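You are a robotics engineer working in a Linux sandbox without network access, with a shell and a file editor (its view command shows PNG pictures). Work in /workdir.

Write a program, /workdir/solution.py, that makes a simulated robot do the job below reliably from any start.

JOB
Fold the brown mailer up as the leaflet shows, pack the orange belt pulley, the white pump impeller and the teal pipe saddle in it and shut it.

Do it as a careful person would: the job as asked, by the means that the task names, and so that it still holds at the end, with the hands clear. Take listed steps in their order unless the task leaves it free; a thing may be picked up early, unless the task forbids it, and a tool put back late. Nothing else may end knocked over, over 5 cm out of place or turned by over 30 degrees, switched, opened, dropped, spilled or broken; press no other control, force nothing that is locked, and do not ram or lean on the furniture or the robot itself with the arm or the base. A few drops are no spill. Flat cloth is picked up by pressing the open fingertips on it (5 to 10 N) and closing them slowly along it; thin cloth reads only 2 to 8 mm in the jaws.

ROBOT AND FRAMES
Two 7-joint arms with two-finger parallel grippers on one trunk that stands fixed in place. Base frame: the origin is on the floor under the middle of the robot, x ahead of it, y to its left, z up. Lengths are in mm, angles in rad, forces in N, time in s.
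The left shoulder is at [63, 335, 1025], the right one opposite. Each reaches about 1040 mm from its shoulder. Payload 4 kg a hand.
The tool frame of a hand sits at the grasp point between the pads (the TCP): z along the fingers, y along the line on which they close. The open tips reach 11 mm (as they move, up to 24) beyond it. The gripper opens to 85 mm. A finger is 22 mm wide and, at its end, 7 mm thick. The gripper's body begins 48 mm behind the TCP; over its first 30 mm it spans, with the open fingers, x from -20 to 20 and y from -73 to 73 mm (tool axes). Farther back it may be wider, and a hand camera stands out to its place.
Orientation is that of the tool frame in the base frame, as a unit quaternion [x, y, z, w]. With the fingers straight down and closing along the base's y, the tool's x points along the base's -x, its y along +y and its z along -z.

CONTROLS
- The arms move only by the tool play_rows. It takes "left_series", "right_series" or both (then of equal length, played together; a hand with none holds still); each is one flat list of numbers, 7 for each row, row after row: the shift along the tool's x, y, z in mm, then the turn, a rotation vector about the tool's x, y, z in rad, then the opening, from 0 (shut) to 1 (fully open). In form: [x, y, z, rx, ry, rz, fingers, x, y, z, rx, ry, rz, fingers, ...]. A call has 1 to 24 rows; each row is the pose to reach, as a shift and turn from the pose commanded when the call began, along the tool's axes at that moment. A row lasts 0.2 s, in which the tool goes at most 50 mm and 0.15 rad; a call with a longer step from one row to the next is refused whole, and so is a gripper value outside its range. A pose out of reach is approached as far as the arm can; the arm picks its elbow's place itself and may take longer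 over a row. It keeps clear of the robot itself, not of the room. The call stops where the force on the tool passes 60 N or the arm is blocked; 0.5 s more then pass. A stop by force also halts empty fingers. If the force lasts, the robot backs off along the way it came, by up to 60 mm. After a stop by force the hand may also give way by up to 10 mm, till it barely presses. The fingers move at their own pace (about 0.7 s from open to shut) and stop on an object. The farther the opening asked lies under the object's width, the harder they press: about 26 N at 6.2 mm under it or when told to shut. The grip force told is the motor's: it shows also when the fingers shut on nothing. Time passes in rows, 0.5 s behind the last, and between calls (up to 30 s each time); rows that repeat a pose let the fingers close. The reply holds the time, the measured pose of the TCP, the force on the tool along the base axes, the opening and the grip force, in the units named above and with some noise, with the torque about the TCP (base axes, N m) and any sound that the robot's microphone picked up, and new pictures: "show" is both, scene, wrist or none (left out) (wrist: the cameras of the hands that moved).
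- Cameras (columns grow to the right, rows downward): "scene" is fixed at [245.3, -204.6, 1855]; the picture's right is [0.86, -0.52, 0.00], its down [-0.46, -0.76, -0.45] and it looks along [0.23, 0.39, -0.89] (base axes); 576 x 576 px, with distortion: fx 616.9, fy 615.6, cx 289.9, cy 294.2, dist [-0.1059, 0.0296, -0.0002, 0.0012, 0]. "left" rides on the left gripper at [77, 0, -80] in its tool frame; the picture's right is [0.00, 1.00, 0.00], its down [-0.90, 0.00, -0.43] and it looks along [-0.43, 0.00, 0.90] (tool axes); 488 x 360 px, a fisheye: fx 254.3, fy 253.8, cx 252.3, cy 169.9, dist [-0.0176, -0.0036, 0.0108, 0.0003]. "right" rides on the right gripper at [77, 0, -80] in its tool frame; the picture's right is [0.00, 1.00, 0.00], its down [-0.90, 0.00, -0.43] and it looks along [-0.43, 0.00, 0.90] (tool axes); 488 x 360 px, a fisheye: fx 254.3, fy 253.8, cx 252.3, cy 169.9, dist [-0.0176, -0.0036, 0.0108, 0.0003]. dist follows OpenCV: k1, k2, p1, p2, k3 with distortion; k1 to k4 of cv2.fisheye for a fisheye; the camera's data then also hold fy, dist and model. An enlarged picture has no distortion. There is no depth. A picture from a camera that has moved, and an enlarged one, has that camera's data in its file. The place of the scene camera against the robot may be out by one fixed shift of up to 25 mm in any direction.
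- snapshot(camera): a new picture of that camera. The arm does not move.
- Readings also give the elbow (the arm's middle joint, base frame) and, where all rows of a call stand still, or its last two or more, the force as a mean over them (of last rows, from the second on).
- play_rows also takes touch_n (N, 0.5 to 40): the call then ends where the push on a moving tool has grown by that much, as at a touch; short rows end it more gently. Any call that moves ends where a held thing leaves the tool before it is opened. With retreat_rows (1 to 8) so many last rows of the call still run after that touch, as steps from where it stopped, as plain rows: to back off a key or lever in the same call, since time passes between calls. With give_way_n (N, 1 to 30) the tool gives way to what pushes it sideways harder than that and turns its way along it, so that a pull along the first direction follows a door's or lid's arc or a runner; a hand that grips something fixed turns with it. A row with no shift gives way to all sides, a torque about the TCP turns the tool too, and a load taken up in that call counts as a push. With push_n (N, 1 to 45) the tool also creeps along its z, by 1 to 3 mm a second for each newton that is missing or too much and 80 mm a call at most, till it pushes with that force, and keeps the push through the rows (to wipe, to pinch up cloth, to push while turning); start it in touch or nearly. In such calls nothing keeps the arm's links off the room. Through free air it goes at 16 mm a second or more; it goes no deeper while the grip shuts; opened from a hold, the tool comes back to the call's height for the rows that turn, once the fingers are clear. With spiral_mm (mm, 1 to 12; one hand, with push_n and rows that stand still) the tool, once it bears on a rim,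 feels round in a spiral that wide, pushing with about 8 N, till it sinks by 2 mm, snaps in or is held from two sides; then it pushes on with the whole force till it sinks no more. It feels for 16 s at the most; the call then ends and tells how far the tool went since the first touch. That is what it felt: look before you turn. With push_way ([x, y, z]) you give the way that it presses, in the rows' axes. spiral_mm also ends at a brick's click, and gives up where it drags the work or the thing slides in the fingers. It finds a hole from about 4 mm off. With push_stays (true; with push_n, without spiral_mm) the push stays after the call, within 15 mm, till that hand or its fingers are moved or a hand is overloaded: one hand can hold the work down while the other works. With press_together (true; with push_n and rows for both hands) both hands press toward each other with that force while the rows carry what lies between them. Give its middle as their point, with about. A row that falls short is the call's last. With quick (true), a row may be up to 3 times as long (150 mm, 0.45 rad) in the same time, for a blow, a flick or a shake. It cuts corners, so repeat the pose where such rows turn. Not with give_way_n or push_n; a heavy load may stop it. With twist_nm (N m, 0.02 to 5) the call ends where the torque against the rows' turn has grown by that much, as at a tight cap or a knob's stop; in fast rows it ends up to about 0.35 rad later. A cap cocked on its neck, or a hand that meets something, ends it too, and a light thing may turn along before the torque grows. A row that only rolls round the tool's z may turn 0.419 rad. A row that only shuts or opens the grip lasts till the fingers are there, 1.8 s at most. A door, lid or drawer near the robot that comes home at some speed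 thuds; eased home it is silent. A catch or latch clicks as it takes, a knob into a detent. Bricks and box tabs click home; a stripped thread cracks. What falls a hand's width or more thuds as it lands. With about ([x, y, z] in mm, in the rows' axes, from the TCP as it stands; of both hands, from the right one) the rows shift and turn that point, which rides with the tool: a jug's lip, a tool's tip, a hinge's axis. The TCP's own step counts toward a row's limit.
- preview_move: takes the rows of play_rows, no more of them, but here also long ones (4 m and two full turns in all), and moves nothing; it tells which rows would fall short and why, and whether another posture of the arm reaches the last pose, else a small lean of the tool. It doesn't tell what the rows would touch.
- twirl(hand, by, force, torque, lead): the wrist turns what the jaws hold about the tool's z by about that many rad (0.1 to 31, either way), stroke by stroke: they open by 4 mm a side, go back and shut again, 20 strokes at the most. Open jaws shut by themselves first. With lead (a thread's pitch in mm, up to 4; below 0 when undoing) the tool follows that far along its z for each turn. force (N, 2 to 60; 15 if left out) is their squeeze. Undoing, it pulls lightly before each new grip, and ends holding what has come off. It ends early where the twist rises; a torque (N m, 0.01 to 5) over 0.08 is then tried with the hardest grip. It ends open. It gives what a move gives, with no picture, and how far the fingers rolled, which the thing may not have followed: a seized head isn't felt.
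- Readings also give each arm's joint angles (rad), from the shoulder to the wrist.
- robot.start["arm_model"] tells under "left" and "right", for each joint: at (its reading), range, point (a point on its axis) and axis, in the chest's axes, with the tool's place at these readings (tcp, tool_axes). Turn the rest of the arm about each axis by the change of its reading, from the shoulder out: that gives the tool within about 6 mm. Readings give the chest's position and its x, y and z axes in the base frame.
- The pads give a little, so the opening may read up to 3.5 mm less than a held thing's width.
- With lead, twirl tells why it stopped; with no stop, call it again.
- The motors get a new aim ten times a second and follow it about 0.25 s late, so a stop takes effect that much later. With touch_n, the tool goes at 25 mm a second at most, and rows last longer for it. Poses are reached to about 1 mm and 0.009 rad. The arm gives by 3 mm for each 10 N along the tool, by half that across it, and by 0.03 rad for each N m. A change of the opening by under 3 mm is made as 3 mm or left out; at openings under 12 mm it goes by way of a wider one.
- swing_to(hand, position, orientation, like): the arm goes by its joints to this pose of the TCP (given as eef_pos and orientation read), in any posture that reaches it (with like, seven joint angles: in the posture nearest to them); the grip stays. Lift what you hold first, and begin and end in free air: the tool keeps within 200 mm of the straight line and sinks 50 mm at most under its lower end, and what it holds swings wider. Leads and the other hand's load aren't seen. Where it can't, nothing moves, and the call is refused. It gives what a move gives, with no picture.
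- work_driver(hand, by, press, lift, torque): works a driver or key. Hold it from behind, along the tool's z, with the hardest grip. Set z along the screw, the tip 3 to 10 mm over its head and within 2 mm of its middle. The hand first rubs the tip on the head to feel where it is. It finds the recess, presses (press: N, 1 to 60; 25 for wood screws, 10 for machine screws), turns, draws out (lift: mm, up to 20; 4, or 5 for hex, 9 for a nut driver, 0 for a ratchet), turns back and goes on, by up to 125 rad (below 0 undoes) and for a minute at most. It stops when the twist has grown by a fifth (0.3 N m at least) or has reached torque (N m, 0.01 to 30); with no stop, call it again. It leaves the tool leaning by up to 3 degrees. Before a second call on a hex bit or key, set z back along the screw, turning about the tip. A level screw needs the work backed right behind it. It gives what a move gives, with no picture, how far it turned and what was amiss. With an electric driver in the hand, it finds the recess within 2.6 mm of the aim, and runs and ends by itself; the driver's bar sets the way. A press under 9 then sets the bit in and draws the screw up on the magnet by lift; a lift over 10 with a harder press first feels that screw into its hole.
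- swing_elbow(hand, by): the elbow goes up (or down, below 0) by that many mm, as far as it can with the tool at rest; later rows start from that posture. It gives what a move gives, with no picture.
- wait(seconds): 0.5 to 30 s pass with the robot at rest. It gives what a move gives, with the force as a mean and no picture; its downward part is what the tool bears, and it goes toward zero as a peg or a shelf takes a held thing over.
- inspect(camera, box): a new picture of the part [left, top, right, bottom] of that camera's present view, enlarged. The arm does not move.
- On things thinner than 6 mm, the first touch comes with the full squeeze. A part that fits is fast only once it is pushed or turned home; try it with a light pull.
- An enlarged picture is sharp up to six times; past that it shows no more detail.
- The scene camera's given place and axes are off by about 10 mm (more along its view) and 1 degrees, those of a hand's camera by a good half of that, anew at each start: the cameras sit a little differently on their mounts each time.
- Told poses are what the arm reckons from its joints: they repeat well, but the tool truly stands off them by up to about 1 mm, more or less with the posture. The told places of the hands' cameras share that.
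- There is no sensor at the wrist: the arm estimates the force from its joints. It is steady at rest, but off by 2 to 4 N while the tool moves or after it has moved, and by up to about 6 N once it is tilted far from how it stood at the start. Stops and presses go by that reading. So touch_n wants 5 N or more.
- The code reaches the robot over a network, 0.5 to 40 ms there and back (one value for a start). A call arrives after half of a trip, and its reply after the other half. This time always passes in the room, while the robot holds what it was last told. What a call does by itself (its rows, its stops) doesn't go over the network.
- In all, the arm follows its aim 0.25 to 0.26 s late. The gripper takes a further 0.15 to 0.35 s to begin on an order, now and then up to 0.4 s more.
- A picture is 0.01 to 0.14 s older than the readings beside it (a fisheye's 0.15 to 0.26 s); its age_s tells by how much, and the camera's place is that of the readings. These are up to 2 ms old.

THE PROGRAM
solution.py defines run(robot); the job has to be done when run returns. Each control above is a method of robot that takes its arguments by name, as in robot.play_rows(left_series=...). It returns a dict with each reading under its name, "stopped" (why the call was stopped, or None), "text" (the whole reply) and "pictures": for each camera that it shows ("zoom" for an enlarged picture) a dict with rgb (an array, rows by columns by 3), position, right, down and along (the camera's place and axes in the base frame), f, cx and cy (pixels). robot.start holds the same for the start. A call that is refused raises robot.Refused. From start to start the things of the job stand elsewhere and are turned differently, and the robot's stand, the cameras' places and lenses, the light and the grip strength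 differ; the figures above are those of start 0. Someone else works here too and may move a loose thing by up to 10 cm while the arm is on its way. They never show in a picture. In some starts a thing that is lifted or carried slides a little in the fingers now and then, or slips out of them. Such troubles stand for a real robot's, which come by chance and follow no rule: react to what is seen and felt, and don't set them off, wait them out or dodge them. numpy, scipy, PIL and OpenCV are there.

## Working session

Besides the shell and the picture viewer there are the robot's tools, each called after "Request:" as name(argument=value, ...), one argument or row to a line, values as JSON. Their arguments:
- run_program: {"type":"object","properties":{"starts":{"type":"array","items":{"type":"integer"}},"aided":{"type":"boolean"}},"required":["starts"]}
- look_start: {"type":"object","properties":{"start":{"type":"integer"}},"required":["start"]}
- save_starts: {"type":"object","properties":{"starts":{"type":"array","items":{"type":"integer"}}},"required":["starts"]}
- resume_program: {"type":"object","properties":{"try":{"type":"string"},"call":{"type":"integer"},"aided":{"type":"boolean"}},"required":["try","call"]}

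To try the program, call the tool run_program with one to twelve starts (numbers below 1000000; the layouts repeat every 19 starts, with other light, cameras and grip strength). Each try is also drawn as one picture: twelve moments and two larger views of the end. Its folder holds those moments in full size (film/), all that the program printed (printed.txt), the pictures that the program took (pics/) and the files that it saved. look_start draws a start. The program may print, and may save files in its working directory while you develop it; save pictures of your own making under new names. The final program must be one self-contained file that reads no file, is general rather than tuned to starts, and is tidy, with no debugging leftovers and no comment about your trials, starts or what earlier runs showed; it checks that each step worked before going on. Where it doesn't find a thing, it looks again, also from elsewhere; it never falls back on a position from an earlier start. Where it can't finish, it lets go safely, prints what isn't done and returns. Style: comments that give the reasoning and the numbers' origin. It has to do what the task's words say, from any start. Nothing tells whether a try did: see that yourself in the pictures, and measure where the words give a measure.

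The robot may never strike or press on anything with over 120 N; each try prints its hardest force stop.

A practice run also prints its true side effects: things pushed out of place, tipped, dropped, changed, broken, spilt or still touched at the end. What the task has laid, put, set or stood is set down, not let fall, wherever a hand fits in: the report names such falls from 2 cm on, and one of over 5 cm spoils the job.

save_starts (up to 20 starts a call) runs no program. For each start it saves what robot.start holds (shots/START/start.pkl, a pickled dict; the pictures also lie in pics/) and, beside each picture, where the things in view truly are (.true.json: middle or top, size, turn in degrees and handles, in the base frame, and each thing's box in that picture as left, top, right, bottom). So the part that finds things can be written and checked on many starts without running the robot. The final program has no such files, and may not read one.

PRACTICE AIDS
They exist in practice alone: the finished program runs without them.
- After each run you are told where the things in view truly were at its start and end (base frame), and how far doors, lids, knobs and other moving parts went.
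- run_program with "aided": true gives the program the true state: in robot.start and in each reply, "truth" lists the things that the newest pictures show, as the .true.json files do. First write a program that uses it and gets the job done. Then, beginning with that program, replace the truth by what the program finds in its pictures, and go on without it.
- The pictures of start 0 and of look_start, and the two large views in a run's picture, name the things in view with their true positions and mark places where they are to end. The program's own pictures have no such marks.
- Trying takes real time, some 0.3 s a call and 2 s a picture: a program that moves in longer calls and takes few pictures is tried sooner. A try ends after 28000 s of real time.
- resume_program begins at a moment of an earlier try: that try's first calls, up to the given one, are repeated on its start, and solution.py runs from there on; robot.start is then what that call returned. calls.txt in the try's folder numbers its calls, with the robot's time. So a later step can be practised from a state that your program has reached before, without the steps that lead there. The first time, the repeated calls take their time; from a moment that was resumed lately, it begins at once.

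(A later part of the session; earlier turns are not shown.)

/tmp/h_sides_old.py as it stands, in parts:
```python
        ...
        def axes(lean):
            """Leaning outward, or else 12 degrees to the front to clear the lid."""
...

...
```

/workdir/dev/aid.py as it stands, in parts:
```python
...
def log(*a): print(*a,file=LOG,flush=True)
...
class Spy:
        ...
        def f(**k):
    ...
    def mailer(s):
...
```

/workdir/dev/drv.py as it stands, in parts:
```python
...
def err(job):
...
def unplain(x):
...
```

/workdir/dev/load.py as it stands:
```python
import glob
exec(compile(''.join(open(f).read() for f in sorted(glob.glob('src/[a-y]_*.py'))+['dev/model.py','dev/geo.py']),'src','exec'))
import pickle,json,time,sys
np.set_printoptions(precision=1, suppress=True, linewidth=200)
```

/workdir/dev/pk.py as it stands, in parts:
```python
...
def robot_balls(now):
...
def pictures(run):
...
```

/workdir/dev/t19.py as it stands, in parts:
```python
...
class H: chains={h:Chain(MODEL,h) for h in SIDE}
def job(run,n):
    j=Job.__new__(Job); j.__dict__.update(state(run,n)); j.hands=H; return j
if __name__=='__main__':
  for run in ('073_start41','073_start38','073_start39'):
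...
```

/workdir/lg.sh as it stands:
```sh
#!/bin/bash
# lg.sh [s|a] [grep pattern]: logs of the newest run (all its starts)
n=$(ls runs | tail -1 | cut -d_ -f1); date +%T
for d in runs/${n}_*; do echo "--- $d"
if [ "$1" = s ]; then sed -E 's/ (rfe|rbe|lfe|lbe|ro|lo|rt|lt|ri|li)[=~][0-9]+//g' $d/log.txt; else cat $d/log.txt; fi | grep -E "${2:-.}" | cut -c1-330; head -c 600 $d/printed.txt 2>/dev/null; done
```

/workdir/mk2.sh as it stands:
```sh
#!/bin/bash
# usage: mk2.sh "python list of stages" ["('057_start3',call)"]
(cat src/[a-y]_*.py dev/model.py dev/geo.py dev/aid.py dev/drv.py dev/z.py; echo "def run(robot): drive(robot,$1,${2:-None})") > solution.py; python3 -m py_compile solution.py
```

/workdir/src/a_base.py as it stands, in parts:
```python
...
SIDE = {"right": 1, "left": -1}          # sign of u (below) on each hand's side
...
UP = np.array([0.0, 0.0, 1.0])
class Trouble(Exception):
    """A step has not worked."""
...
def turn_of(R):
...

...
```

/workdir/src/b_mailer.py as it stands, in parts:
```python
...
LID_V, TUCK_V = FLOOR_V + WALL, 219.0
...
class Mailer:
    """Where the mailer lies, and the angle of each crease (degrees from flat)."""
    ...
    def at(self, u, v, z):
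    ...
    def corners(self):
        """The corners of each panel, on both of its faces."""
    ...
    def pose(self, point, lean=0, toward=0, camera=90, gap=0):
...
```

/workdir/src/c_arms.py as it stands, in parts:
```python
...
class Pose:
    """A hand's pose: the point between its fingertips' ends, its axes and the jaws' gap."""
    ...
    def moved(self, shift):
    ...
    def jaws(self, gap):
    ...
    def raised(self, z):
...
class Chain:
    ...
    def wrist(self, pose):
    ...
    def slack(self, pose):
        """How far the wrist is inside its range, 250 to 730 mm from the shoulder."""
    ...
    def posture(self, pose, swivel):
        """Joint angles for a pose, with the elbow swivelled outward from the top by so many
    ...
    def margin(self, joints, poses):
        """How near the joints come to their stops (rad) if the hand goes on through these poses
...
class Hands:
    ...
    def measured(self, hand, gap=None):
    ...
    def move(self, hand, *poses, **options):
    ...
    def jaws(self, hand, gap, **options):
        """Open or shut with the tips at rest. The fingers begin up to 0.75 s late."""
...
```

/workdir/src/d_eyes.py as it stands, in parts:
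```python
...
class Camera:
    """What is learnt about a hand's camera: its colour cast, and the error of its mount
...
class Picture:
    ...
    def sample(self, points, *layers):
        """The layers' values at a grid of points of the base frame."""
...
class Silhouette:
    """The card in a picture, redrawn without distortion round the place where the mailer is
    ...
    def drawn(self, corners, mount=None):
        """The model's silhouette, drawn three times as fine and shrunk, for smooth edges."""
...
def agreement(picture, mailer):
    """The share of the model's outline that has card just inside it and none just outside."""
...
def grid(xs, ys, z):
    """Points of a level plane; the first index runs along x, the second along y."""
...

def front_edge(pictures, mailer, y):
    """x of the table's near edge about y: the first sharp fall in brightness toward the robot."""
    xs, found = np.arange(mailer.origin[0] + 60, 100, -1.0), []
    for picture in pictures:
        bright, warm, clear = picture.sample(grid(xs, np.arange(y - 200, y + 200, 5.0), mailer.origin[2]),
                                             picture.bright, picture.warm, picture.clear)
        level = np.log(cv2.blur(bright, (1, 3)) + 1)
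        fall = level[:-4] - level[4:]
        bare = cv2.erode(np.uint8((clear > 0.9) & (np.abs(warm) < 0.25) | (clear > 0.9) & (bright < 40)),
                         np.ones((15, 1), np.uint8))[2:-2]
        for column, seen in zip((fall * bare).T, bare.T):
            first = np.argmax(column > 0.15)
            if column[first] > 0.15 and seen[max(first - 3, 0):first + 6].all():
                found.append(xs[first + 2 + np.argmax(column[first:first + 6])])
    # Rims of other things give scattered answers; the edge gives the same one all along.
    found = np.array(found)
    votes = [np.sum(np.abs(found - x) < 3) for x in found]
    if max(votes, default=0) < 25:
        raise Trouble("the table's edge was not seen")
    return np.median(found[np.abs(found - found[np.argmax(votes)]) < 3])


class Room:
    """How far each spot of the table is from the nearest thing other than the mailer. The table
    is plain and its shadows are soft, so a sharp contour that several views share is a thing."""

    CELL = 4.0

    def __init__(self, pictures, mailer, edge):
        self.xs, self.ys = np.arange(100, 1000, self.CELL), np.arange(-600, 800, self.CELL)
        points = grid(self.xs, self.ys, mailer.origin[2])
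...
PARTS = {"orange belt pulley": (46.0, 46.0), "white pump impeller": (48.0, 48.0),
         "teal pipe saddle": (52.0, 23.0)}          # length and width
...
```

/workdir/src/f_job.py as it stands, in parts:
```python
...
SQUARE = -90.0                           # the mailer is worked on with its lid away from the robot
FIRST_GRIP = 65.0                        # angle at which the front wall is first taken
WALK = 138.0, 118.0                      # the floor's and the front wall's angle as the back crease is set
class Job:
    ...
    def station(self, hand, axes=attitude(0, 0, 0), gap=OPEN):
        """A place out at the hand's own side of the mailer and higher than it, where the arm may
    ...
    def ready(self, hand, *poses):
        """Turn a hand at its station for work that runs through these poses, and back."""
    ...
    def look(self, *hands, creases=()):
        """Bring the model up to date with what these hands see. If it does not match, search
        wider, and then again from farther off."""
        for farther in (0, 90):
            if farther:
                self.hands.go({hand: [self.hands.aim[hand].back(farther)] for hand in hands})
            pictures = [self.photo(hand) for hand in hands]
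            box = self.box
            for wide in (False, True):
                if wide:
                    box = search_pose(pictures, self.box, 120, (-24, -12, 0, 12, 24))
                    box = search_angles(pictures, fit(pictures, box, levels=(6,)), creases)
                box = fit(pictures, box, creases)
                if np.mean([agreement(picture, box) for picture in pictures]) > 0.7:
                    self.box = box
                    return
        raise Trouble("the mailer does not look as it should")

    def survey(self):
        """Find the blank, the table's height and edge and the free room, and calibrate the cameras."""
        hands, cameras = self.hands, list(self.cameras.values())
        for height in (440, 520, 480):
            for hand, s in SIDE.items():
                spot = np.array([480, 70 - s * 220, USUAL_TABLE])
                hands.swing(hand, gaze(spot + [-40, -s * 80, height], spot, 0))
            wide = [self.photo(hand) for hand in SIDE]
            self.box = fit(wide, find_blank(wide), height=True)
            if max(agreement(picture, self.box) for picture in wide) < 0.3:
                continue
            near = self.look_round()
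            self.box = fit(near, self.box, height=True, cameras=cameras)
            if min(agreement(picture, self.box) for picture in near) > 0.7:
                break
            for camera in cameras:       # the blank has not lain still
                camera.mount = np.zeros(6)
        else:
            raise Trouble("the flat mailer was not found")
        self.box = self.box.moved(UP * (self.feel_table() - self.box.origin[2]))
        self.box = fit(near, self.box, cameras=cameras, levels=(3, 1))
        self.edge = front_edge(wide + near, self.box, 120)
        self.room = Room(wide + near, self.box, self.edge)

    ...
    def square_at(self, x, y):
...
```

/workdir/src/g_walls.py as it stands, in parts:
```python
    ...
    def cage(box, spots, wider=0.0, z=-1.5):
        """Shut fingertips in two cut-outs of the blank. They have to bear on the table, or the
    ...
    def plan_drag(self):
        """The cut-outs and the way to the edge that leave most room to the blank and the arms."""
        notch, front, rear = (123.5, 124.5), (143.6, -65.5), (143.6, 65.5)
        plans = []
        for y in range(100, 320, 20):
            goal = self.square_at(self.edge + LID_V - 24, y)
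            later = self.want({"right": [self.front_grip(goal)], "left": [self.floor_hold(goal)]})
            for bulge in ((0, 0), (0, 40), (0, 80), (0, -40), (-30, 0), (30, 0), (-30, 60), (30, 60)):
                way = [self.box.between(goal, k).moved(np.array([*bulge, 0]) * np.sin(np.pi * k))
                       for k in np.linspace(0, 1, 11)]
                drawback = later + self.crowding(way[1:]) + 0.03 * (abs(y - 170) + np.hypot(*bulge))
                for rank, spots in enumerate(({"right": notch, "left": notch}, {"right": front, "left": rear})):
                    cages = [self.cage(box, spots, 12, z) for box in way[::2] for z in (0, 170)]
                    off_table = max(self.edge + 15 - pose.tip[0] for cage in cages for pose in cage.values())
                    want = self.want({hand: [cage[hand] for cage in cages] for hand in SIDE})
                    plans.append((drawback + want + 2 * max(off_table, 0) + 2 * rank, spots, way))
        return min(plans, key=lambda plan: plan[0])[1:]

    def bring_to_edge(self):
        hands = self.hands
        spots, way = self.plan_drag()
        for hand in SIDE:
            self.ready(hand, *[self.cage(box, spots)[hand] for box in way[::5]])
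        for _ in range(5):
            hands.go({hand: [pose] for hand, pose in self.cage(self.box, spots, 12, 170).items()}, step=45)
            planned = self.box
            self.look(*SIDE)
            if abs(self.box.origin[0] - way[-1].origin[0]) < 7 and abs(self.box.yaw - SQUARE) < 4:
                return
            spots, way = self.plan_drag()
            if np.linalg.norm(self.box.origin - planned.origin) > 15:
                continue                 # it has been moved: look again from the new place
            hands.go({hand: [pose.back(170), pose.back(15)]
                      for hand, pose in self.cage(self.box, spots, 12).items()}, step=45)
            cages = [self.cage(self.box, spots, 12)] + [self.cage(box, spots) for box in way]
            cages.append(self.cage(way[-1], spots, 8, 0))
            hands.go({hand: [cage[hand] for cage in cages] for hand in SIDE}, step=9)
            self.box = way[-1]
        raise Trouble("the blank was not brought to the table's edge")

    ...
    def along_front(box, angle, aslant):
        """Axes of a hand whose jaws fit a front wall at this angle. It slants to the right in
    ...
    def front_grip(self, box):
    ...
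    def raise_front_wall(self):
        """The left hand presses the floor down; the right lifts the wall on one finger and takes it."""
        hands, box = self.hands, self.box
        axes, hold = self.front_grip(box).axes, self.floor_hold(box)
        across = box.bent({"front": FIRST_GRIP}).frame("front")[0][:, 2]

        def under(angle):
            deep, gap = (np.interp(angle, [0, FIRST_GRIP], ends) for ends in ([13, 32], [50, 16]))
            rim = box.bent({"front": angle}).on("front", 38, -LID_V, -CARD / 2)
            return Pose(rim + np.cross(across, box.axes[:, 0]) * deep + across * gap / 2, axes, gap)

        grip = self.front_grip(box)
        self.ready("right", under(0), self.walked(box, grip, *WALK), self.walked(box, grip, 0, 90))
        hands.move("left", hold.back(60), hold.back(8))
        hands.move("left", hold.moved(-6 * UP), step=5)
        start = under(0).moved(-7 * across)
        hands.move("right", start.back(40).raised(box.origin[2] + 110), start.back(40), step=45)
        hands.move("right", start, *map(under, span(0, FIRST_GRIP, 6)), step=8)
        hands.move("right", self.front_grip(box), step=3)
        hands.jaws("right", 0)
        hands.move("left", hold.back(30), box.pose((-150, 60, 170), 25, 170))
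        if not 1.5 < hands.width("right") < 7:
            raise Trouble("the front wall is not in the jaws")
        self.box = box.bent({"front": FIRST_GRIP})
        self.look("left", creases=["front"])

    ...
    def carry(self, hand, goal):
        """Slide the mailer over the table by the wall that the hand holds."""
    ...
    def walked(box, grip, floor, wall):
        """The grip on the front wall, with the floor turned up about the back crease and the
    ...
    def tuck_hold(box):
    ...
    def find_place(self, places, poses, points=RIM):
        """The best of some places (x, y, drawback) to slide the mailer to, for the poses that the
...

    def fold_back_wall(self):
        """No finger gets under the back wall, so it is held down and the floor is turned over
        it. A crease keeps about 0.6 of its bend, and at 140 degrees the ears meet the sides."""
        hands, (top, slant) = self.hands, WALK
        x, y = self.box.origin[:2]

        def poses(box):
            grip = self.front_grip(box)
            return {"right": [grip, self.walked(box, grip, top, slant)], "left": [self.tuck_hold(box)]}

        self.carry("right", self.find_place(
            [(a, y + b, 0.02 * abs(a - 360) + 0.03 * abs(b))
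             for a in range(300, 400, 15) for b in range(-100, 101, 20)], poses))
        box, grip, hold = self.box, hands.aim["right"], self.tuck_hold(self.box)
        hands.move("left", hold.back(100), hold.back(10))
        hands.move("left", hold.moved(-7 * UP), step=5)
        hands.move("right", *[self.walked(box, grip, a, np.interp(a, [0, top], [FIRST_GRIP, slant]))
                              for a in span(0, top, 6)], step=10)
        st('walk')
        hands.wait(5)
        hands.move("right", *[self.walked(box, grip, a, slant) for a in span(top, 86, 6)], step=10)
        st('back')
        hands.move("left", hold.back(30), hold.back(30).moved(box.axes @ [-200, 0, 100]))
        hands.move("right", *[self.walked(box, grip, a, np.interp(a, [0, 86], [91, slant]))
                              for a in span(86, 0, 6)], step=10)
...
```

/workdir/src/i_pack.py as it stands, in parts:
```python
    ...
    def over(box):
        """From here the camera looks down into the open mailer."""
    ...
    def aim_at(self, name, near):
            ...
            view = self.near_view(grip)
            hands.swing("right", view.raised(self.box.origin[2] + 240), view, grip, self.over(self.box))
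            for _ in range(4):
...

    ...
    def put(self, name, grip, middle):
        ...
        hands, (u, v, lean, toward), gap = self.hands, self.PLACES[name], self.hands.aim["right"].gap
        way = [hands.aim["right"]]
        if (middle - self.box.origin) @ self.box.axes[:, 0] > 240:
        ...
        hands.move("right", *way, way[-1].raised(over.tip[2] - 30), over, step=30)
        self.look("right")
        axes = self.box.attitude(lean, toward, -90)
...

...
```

```bash
cd /workdir && python3 - <<'E'
s=open('src/d_eyes.py').read()
a=s.index('def front_edge'); b=s.index('class Room:')
s=s[:a]+'''def front_edge(pictures, mailer):
    """x of the table's near edge: the first step in brightness or colour, toward the robot, that
    runs right across the pictures. The median leaves out grain and the rims of other things."""
    xs, steps = np.arange(480, 100, -1.0), []
    for picture in pictures:
        bright, warm, green, clear = picture.sample(
            grid(xs, np.arange(-250, 500, 5.0), mailer.origin[2]),
            picture.bright, picture.warm, picture.green, picture.clear)
        looks = cv2.blur(np.dstack([np.log(bright + 1), 2 * warm, 2 * green]), (3, 3))
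        bare = (clear > 0.9) & ((np.abs(warm) < 0.25) | (bright < 40))
        bare = cv2.erode(np.uint8(bare), np.ones((15, 3), np.uint8))[3:-3]
        steps.append(np.where(bare[..., None], np.abs(looks[6:] - looks[:-6]).sum(2, keepdims=True), np.nan))
    steps = np.hstack(steps)[..., 0]
    strength = np.array([np.nanmedian(row) if np.sum(row >= 0) > 100 else 0 for row in steps])
    marked = np.flatnonzero(strength > np.median(strength[:80]) + 0.08)
    if not len(marked):
        raise Trouble("the table's edge was not seen")
    if DBG: print(strength[:80:10].round(2),strength[marked[0]-4:marked[0]+12].round(2))
    return xs[3 + marked[0] + np.argmax(strength[marked[0]:marked[0] + 8])]


'''+s[b:]
open('src/d_eyes.py','w').write(s)
s=open('src/f_job.py').read().replace("front_edge(wide + near, self.box, 120)","front_edge(wide + near, self.box)"); open('src/f_job.py','w').write(s)
E
cat > dev/t20.py <<'E'
exec(open('dev/pk.py').read()); DBG=1
np.set_printoptions(precision=2)
for r in sorted(glob.glob('runs/05[78]*')+glob.glob('runs/073*')):
    try: P,c=pictures(r[5:]); S=unplain(pickle.load(open(sorted(glob.glob(r+'/state_*.pkl'),key=lambda f:int(f.split('_')[-1][:-4]))[0],'rb')))
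    except Exception as e: print(r,e); continue
    b=S['box']; b.origin[2]=740
    print(r,round(S['edge']),front_edge(P[:8],b))
E
python3 dev/t20.py
```

```text
[0.02 0.02 0.02 0.02 0.02 0.02 0.02 0.02] [0.03 0.03 0.04 0.08 0.13 0.19 0.28 0.28 0.27 0.29 0.35 0.28 0.25 0.2  0.19 0.13]
runs/057_start19 314 323.0
[0.02 0.02 0.02 0.02 0.02 0.02 0.02 0.02] [0.03 0.04 0.05 0.08 0.12 0.11 0.11 0.11 0.09 0.09 0.11 0.15 0.17 0.14 0.13 0.16]
runs/057_start27 214 217.0
[0.02 0.03 0.06 0.06 0.03 0.03 0.03 0.03] [0.03 0.03 0.05 0.1  0.21 0.33 0.36 0.41 0.47 0.46 0.41 0.36 0.3  0.23 0.16 0.12]
runs/057_start28 266 270.0
[0.03 0.02 0.02 0.01 0.01 0.01 0.01 0.01] [0.02 0.02 0.02 0.05 0.13 0.25 0.39 0.47 0.47 0.4  0.26 0.22 0.21 0.17 0.11 0.1 ]
runs/057_start29 215 218.0
[0.04 0.03 0.03 0.03 0.03 0.03 0.03 0.04] [0.05 0.05 0.07 0.11 0.18 0.31 0.4  0.43 0.47 0.45 0.42 0.37 0.34 0.32 0.35 0.33]
runs/057_start36 214 212.0
[0.03 0.02 0.02 0.02 0.02 0.02 0.02 0.02] [0.04 0.04 0.04 0.08 0.12 0.15 0.13 0.13 0.21 0.31 0.32 0.2  0.16 0.14 0.11 0.08]
runs/057_start37 265 260.0
[0.02 0.04 0.08 0.05 0.03 0.03 0.03 0.03] [0.03 0.03 0.04 0.06 0.12 0.22 0.35 0.48 0.59 0.65 0.6  0.56 0.46 0.3  0.17 0.09]
runs/058_start28 264 265.0
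[0.03 0.02 0.02 0.01 0.01 0.01 0.01 0.01] [0.02 0.02 0.03 0.04 0.12 0.24 0.38 0.46 0.46 0.37 0.23 0.2  0.21 0.17 0.1  0.1 ]
runs/058_start29 215 218.0
[0.02 0.02 0.02 0.02 0.02 0.02 0.02 0.02] [0.03 0.03 0.04 0.08 0.15 0.24 0.36 0.48 0.55 0.59 0.57 0.52 0.37 0.23 0.14 0.1 ]
runs/058_start34 313 313.0
[0.02 0.02 0.02 0.02 0.02 0.02 0.02 0.02] [0.02 0.03 0.03 0.05 0.12 0.25 0.42 0.54 0.65 0.68 0.62 0.51 0.38 0.23 0.13 0.09]
runs/073_start38 316 315.0
[0.02 0.02 0.02 0.02 0.02 0.02 0.02 0.02] [0.02 0.03 0.04 0.06 0.11 0.18 0.28 0.38 0.47 0.53 0.52 0.48 0.38 0.32 0.22 0.14]
runs/073_start39 214 214.0
[0.03 0.03 0.03 0.03 0.03 0.03 0.03 0.03] [0.03 0.04 0.05 0.09 0.18 0.33 0.53 0.69 0.8  0.78 0.71 0.65 0.5  0.34 0.22 0.16]
runs/073_start40 366 367.0
[0.04 0.04 0.03 0.03 0.03 0.03 0.03 0.03] [0.03 0.04 0.04 0.08 0.17 0.31 0.45 0.54 0.55 0.48 0.38 0.3  0.22 0.15 0.11 0.09]
runs/073_start41 314 314.0
[0.02 0.02 0.02 0.02 0.02 0.02 0.02 0.02] [0.04 0.05 0.06 0.08 0.2  0.33 0.36 0.32 0.39 0.42 0.4  0.37 0.3  0.21 0.12 0.09]
runs/073_start42 208 314.0
```

```bash
cd /workdir && sed -i '/if DBG: print/d' src/d_eyes.py && cat > dev/t21.py <<'E'
exec(open('dev/pk.py').read())
L={}
for k in range(19):
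    S=pickle.load(open(f'shots/{k}/start.pkl','rb')); T={}
    for f in glob.glob(f'shots/{k}/pics/*.true.json'): T.update({t['name']:t for t in json.load(open(f))['things']})
    P=[Picture(S['pictures'][h],Camera(),robot_balls(S)) for h in SIDE]
    m=T['brown mailer']; b=Mailer([*m['centre'][:2],740],m['yaw'])
    try: e=front_edge(P,b)
    except Trouble: e=None
    print(k,e,m['centre'][:2],m['yaw'],[T[n]['centre'][:2] for n in PARTS])
E
python3 dev/t21.py
```

```text
0 None [462.0, 342.0] -117.0 [[661.0, -88.0], [592.0, -99.0], [524.0, -110.0]]
1 None [349.0, 47.0] -96.0 [[374.0, -289.0], [431.0, -249.0], [489.0, -210.0]]
2 369.0 [477.0, 189.0] -72.0 [[555.0, -273.0], [604.0, -223.0], [652.0, -173.0]]
3 317.0 [453.0, 190.0] -115.0 [[531.0, -239.0], [526.0, -169.0], [522.0, -100.0]]
4 None [456.0, 70.0] -50.0 [[583.0, -349.0], [592.0, -279.0], [601.0, -211.0]]
5 320.0 [444.0, 212.0] -93.0 [[442.0, -139.0], [512.0, -146.0], [581.0, -152.0]]
6 316.0 [447.0, 66.0] -102.0 [[626.0, -198.0], [576.0, -248.0], [527.0, -296.0]]
7 359.0 [454.0, 176.0] -84.0 [[704.0, -168.0], [634.0, -171.0], [565.0, -173.0]]
8 None [390.0, 113.0] -48.0 [[398.0, -281.0], [346.0, -234.0], [295.0, -187.0]]
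9 None [430.0, 183.0] -43.0 [[416.0, -165.0], [410.0, -96.0], [403.0, -26.0]]
10 None [385.0, 143.0] -36.0 [[521.0, -115.0], [530.0, -185.0], [539.0, -254.0]]
11 259.0 [450.0, 6.0] -118.0 [[614.0, -311.0], [545.0, -309.0], [475.0, -307.0]]
12 267.0 [453.0, 98.0] -48.0 [[599.0, -322.0], [570.0, -259.0], [541.0, -196.0]]
13 None [502.0, 78.0] -108.0 [[444.0, -357.0], [481.0, -298.0], [518.0, -239.0]]
14 None [416.0, 256.0] -104.0 [[597.0, -94.0], [632.0, -155.0], [667.0, -215.0]]
15 None [479.0, 160.0] -87.0 [[561.0, -141.0], [631.0, -139.0], [701.0, -137.0]]
16 308.0 [432.0, 213.0] -121.0 [[469.0, -156.0], [538.0, -169.0], [606.0, -183.0]]
17 None [423.0, 126.0] -130.0 [[446.0, -186.0], [516.0, -186.0], [585.0, -185.0]]
18 None [419.0, 194.0] -153.0 [[502.0, -338.0], [516.0, -270.0], [530.0, -202.0]]
```

```bash
cd /workdir && sed -n 60,68p runs/073_start39/calls.txt; grep bring_to runs/058_start*/log.txt | cut -c1-140; cat > dev/z.py <<'E'

def probe(self):
    hands=self.hands; base=hands.measured('right')
    for aslant in (19,30):
      for fg in (65,72):
        for x in (295,309):
            o=[]
            for y in range(40,320,30):
                box=self.square_at(x,y); axes=self.along_front(box,fg,aslant)
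                p=Pose(box.at(38,-104,2),axes,50)
                r=SPY.r.preview_move(right_series=[float(v) for v in (*base.axes.T@(p.tcp-base.tcp),*turn_of(base.axes.T@p.axes),0.6)])
                m=re.search(r'short by ([\d.]+)',r['text']); o.append((m.group(1) if m else 'ok')+('b' if 'body' in r['text'] else ''))
                if m and y==100 and x==295 and fg==65: log(r['text'][:500])
            log(aslant,fg,x,'wrist x %.0f dy %.0f'%(hands.chains['right'].wrist(p)[0],hands.chains['right'].wrist(p)[1]-y),o)
Job.probe=probe
E
cp runs/073_start39/state_60.pkl runs/073_start39/state_66.pkl; ./mk2.sh "['probe']" "('073_start39',66)"
```

```text
60 122.7 s snapshot
61 125.9 s play_rows
62 129.9 s swing_to
63 131.0 s play_rows
64 133.5 s play_rows
65 134.6 s play_rows
66 140.3 s play_rows
67 142.6 s play_rows
runs/058_start28/log.txt:#72 == bring_to_edge 39s err [-0.2, 0.6, 0.2] -0.7 {} |  | [355, 290, 742] -86 0 | R[134,120,170] f[1,0,0] g0 L[-13
runs/058_start29/log.txt:Trouble('right hand out of reach, approached as far as the arm can: row 11 (row 11: joint 4 at its end (1 is at the
runs/058_start34/log.txt:#59 == bring_to_edge 20s err [0.5, -0.4, -0.1] 0.5 {} |  | [411, 167, 742] -89 0 | R[144,119,168] f[-1,0,0] g0 L[-1
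```

Request:
resume_program(
  try="073_start39",
  call=66,
)

```text
start 39: the program ran to its end; ended at 142 s after 80 calls; force stops 0; side effects: parcel is still touched; picture: runs/074_start39/film.png
truly, at the start (base frame, mm): brown mailer middle [349.0, 47.0, 741.0], turned -96.0 degrees; orange belt pulley middle [374.0, -289.0, 752.0], turned -56.0 degrees; brown mailer inside top [353.0, 47.0, 743.0], turned -96.0 degrees; white pump impeller middle [431.0, -249.0, 752.0], turned -56.0 degrees; teal pipe saddle middle [489.0, -210.0, 752.0], turned -56.0 degrees; brown mailer back wall middle [434.0, 38.0, 741.0], turned to -0.0 degrees (shut 90.0, open 0.0); brown mailer lid middle [517.0, 29.0, 741.0], turned to -0.0 degrees (shut 90.0, open 0.0); brown mailer left back ear middle [444.0, 145.0, 741.0], turned to 0.0 degrees (shut 90.0, open 0.0); brown mailer left lid wing middle [528.0, 130.0, 741.0], turned to 0.0 degrees (shut 90.0, open 0.0); brown mailer right back ear middle [420.0, -69.0, 741.0], turned to 0.0 degrees (shut 90.0, open 0.0); brown mailer right lid wing middle [505.0, -73.0, 741.0], turned to 0.0 degrees (shut 90.0, open 0.0); brown mailer tuck flap middle [597.0, 20.0, 741.0], turned to -0.0 degrees (shut 90.0, open 0.0); brown mailer left outer wall middle [362.0, 169.0, 741.0], turned to -0.0 degrees (shut 90.0, open 0.0); brown mailer right outer wall middle [335.0, -75.0, 741.0], turned to -0.0 degrees (shut 90.0, open 0.0); brown mailer left wall top middle [366.0, 206.0, 741.0], turned to -0.0 degrees (shut 90.0, open 0.0); brown mailer front wall middle [264.0, 56.0, 741.0], turned to 0.0 degrees (shut 90.0, open 0.0)
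truly, at the end (base frame, mm): brown mailer middle [303.0, 145.0, 741.0], turned -87.0 degrees; orange belt pulley middle [374.0, -289.0, 752.0], turned -56.0 degrees; brown mailer inside top [307.0, 146.0, 743.0], turned -87.0 degrees; white pump impeller middle [431.0, -249.0, 752.0], turned -56.0 degrees; teal pipe saddle middle [489.0, -210.0, 752.0], turned -56.0 degrees; brown mailer right front ear middle [225.0, 33.0, 742.0], turned to 0.0 degrees (shut 90.0, open 0.0); brown mailer back wall middle [388.0, 150.0, 741.0], turned to 0.0 degrees (shut 90.0, open 0.0); brown mailer front wall middle [218.0, 141.0, 742.0], turned to 0.0 degrees (shut 90.0, open 0.0); brown mailer left outer wall middle [296.0, 268.0, 741.0], turned to 0.0 degrees (shut 90.0, open 0.0); brown mailer left back ear middle [381.0, 258.0, 741.0], turned to 0.0 degrees (shut 90.0, open 0.0); brown mailer left front ear middle [213.0, 248.0, 742.0], turned to 0.0 degrees (shut 90.0, open 0.0); brown mailer left wall top middle [294.0, 305.0, 742.0], turned to 0.0 degrees (shut 90.0, open 0.0); brown mailer right outer wall middle [310.0, 23.0, 741.0], turned to 0.0 degrees (shut 90.0, open 0.0); brown mailer right back ear middle [393.0, 43.0, 742.0], turned to 0.0 degrees (shut 90.0, open 0.0); brown mailer lid middle [472.0, 155.0, 742.0], turned to 0.0 degrees (shut 90.0, open 0.0); brown mailer right wall top middle [312.0, -14.0, 742.0], turned to -0.0 degrees (shut 90.0, open 0.0)
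truly, parts that move: brown mailer back wall turns from 90 (shut) to 0 (open) degrees: -0 at the start, -0 to -0 on the way, 0 at the end; brown mailer lid turns from 90 (shut) to 0 (open) degrees: -0 at the start, -0 to -0 on the way, 0 at the end; brown mailer left back ear turns from 90 (shut) to 0 (open) degrees: 0 at the start, 0 to 0 on the way, 0 at the end; brown mailer left lid wing turns from 90 (shut) to 0 (open) degrees: 0 at the start, 0 to 0 on the way, 0 at the end; brown mailer right back ear turns from 90 (shut) to 0 (open) degrees: 0 at the start, 0 to 0 on the way, 0 at the end; brown mailer right lid wing turns from 90 (shut) to 0 (open) degrees: 0 at the start, 0 to 0 on the way, -0 at the end; brown mailer tuck flap turns from 90 (shut) to 0 (open) degrees: -0 at the start, -0 to -0 on the way, -0 at the end; brown mailer left outer wall turns from 90 (shut) to 0 (open) degrees: -0 at the start, -0 to -0 on the way, 0 at the end
```

```bash
cd /workdir && ./lg.sh s | cut -c1-500
```

```text
06:10:19
--- runs/074_start39
right hand would fall short: row 1 (row 1: the arm would meet the robot's body; short by 19.0 mm and 0.035 rad; no clear posture reaches the last pose from here)
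19 65 295 wrist x 59 dy -146 ['43.0b', '31.0b', '19.0b', '15.0b', '23.0b', '35.0b', '49.0b', '62.0b', '76.0b', '90.0b']
19 65 309 wrist x 73 dy -146 ['30.0b', '21.0b', '14.0b', '11.0b', '17.0b', '23.0b', '32.0b', '41.0b', '48.0b', '35.0b']
19 72 295 wrist x 94 dy -146 ['43.0b', '29.0b', '18.0b', '15.0b', '22.0b', '34.0b', '47.0b', '61.0b', '73.0b', '87.0b']
19 72 309 wrist x 108 dy -146 ['ok', 'ok', 'ok', 'ok', 'ok', 'ok', 'ok', 'ok', 'ok', 'ok']
right hand would fall short: row 1 (row 1: the arm would meet the robot's body; short by 21.0 mm and 0.087 rad; no clear posture reaches the last pose from here)
30 65 295 wrist x 70 dy -203 ['48.0', '33.0', '21.0b', '16.0b', '22.0b', '35.0b', '49.0b', '63.0b', '78.0b', '91.0b']
30 65 309 wrist x 84 dy -203 ['49.0', '25.0', '16.0b', '13.0b', '18.0b', '27.0b', '35.0b', '42.0b', '49.0b', '58.0b']
30 72 295 wrist x 103 dy -203 ['47.0', '33.0', '21.0b', '15.0b', '22.0b', '35.0b', '47.0b', '62.0b', '75.0b', '89.0b']
30 72 309 wrist x 117 dy -203 ['47.0', '23.0', 'ok', 'ok', 'ok', 'ok', 'ok', 'ok', 'ok', 'ok']
#66 == probe 9s err [0.2, 0.7, 0.1] 0.2 {} |  | [303, 145, 742] -87 0 | R[52,-114,32] d[-68,-247,-144] f[-1,2,2] g50 L[-30,12,3] d[111,-125,-167] f[-2,-2,16] g0 | hh98 q0.21r4 el1329 sw27,22
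```

```bash
cd /workdir && cat > dev/t22.py <<'E'
s_=open('dev/t19.py').read(); exec(s_[:s_.index("if __name__")])
j=Job.__new__(Job); j.hands=H
notch, front, rear = (123.5, 124.5), (143.6, -65.5), (143.6, 65.5)
E={0:314,1:214,2:366,3:314,4:314,5:314,6:314,7:364,8:214,9:264,10:214,11:264,12:264,13:264,14:264,15:314,16:314,17:214,18:264}
for k in range(19):
    T={}
    for f in glob.glob(f'shots/{k}/pics/*.true.json'): T.update({t['name']:t for t in json.load(open(f))['things']})
    m=T['brown mailer']; b=Mailer([*m['centre'][:2],740],m['yaw'])
    o=[]
    for spots in ({"right": notch, "left": notch}, {"right": front, "left": rear},{"right": rear, "left": front}):
        o.append([int(j.slack(h,j.cage(b,spots,12,z)[h])) for h in SIDE for z in (0,170)])
    print(k,E[k],m['centre'][:2],m['yaw'],o)
E
python3 dev/t22.py
```

```text
0 314 [462.0, 342.0] -117.0 [[54, 21, 148, 110], [96, 61, 174, 134], [84, 50, 195, 235]]
1 214 [349.0, 47.0] -96.0 [[215, 217, 211, 221], [60, 126, 161, 213], [166, 217, 15, 90]]
2 366 [477.0, 189.0] -72.0 [[5, -24, 232, 188], [200, 159, 197, 234], [56, 23, 51, 118]]
3 314 [453.0, 190.0] -115.0 [[158, 120, 158, 120], [237, 193, 196, 155], [196, 155, 143, 197]]
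4 314 [456.0, 70.0] -50.0 [[34, 2, 166, 217], [230, 187, 122, 179], [78, 44, 61, 127]]
5 314 [444.0, 212.0] -93.0 [[83, 48, 211, 169], [231, 187, 223, 210], [131, 94, 71, 135]]
6 314 [447.0, 66.0] -102.0 [[188, 148, 165, 126], [138, 193, 213, 171], [237, 193, 112, 170]]
7 364 [454.0, 176.0] -84.0 [[68, 34, 222, 179], [234, 200, 208, 224], [118, 82, 55, 122]]
8 214 [390.0, 113.0] -48.0 [[57, 24, 88, 150], [222, 211, 43, 112], [103, 68, -13, 68]]
9 264 [430.0, 183.0] -43.0 [[-29, -59, 111, 169], [168, 129, 64, 129], [15, -15, -16, 66]]
10 214 [385.0, 143.0] -36.0 [[15, -15, 43, 113], [208, 166, 3, 81], [58, 25, -19, 63]]
11 264 [450.0, 6.0] -118.0 [[218, 214, 103, 67], [99, 159, 148, 110], [173, 224, 177, 228]]
12 264 [453.0, 98.0] -48.0 [[17, -13, 152, 205], [213, 171, 107, 166], [61, 28, 43, 113]]
13 264 [502.0, 78.0] -108.0 [[153, 115, 102, 66], [184, 234, 147, 109], [201, 159, 178, 228]]
14 264 [416.0, 256.0] -104.0 [[109, 74, 216, 174], [207, 165, 225, 209], [150, 112, 85, 147]]
15 314 [479.0, 160.0] -87.0 [[66, 33, 189, 148], [237, 197, 238, 193], [116, 80, 88, 150]]
16 314 [432.0, 213.0] -121.0 [[177, 137, 173, 134], [219, 176, 207, 165], [208, 166, 143, 197]]
17 214 [423.0, 126.0] -130.0 [[216, 217, 150, 112], [194, 236, 186, 145], [188, 237, 159, 211]]
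18 264 [419.0, 194.0] -153.0 [[215, 217, 157, 119], [168, 129, 176, 136], [218, 214, 216, 217]]
```

```bash
cd /workdir && python3 - <<'E'
s=open('src/g_walls.py').read()
s=s.replace("plans.append((drawback + want + 2 * max(off_table, 0) + 2 * rank, spots, way))","plans.append((drawback + want + 2 * max(off_table, 0) + 14 * rank, spots, way))")
s=s.replace('''        """The cut-outs and the way to the edge that leave most room to the blank and the arms."""''','''        """The cut-outs and the way to the edge that leave most room to the blank and the arms. The
        notches hold it best; the corners beside the ears are nearer, but leave 4 degrees of play."""''')
s=s.replace('''            if abs(self.box.origin[0] - way[-1].origin[0]) < 7 and abs(self.box.yaw - SQUARE) < 4:
                return
''','''            overhang = self.edge - self.box.at(38, -LID_V, 0)[0]
            if 16 < overhang < min(45, self.edge - 180) and abs(self.box.yaw - SQUARE) < 5:
                return
''')
s=s.replace("([13, 32], [50, 16])","([13, 32], [74, 16])")
s=s.replace('''        grip = self.front_grip(box)
        self.ready("right", under(0), self.walked(box, grip, *WALK), self.walked(box, grip, 0, 90))
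''','''        later = self.place_for_back_wall()
        self.ready("right", under(0), *[self.walked(later, self.front_grip(later), *angles)
                                        for angles in ((0, FIRST_GRIP), (70, 92), WALK, (0, 90))])
''')
a=s.index("    def fold_back_wall"); b=s.index("        box, grip, hold = self.box, hands.aim")
s=s[:a]+'''    def place_for_back_wall(self):
        """Near enough for the right arm, but with the back crease still on the table."""
        def poses(box):
            grip = self.front_grip(box)
            return {"right": [grip, self.walked(box, grip, *WALK)], "left": [self.tuck_hold(box)]}

        nearest = max(300, self.edge - 35)
        return self.find_place([(nearest + x, self.box.origin[1] + y, 0.02 * abs(x - 30) + 0.03 * abs(y))
                                for x in range(0, 100, 15) for y in range(-100, 101, 20)], poses)

    def fold_back_wall(self):
        """No finger gets under the back wall, so it is held down and the floor is turned over
        it. A crease keeps 0.55 of its bend, and at 140 degrees the ears meet the sides."""
        hands, (top, slant) = self.hands, WALK
        self.carry("right", self.place_for_back_wall())
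'''+s[b:]
open('src/g_walls.py','w').write(s)

s=open('src/i_pack.py').read()
a=s.index("        way = [hands.aim[\"right\"]]"); b=s.index("        self.look(\"right\")")
s=s[:a]+'''        start, over = hands.aim["right"], self.over(self.box).jaws(gap)
        beside = (start.tip - self.box.origin) @ self.box.axes[:, 0]
        if beside > 150:                 # round the lid's wing, or else over it
            way = [start.moved(self.box.axes[:, 0] * max(0, 250 - beside)), self.box.pose((250, 0, 45), 0, 0, -90, gap)]
            way.append(way[-1].moved(75 * UP))
        else:
            way = [pose.raised(self.box.origin[2] + 270) for pose in (start, over)]
        hands.move("right", *way, over, step=30)
'''+s[b:]
s=s.replace("view.raised(self.box.origin[2] + 240), view","view.raised(self.box.origin[2] + 290), view")
open('src/i_pack.py','w').write(s)
s=open('src/f_job.py').read()
s=s.replace('''                if np.mean([agreement''','''                LOOK(self,pictures,box,wide,farther)
                if np.mean([agreement''')
open('src/f_job.py','w').write(s)
E
cat > dev/z.py <<'E'

def LOOK(job,pictures,box,wide,farther):
    o=[]
    for p in pictures:
        v=Silhouette(p,box,2,40); d=v.drawn(box.corners())>0.5; c=v.card>0.5
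        o.append('%.2f/%.2f/%d'%(agreement(p,box),(d&c&v.known).sum()/max(1,((d|c)&v.known).sum()),100*(d&v.known).sum()/d.sum()))
    old=job.box; job.box=box; e=err(job).split('{')[0]; job.box=old
    print('#%d'%SPY.n,[f.name for f in traceback.extract_stack()[-4:-2]],wide,farther,o,e,file=open('looks.txt','a'))
E
cat > dev/t23.py <<'E'
s_=open('dev/t19.py').read(); exec(s_[:s_.index("if __name__")])
for run in ('073_start41','073_start38','073_start39','073_start42'):
    j=job(run,60 if '42' not in run else 72); box=j.box; c=H.chains['right']; later=j.place_for_back_wall()
    poses=[j.station('right',j.front_grip(box).axes,74),j.front_grip(box)]+[j.walked(later,j.front_grip(later),*a) for a in ((0,65),(70,92),WALK,(0,90))]
    print(run,later.origin,np.array([c.margin(c.posture(poses[0],s),poses) for s in (-35,-20,-5,10,25,45,65,85)]))
E
python3 dev/t23.py; ./mk2.sh ALL
```

```text
073_start41 [315.   196.44 739.66] [ 0.28 -0.35 -0.54  0.27  0.6   0.56  0.51  0.43]
073_start38 [315.   194.2  739.76] [ 0.28 -0.33 -0.54  0.05  0.54  0.57  0.51  0.43]
073_start39 [330.   144.81 740.06] [ 0.18  0.29 -0.82 -0.11 -0.21  0.54  0.57  0.5 ]
073_start42 [330.   166.13 739.56] [ 0.2   0.32 -0.91 -0.31  0.16  0.57  0.53  0.47]
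```

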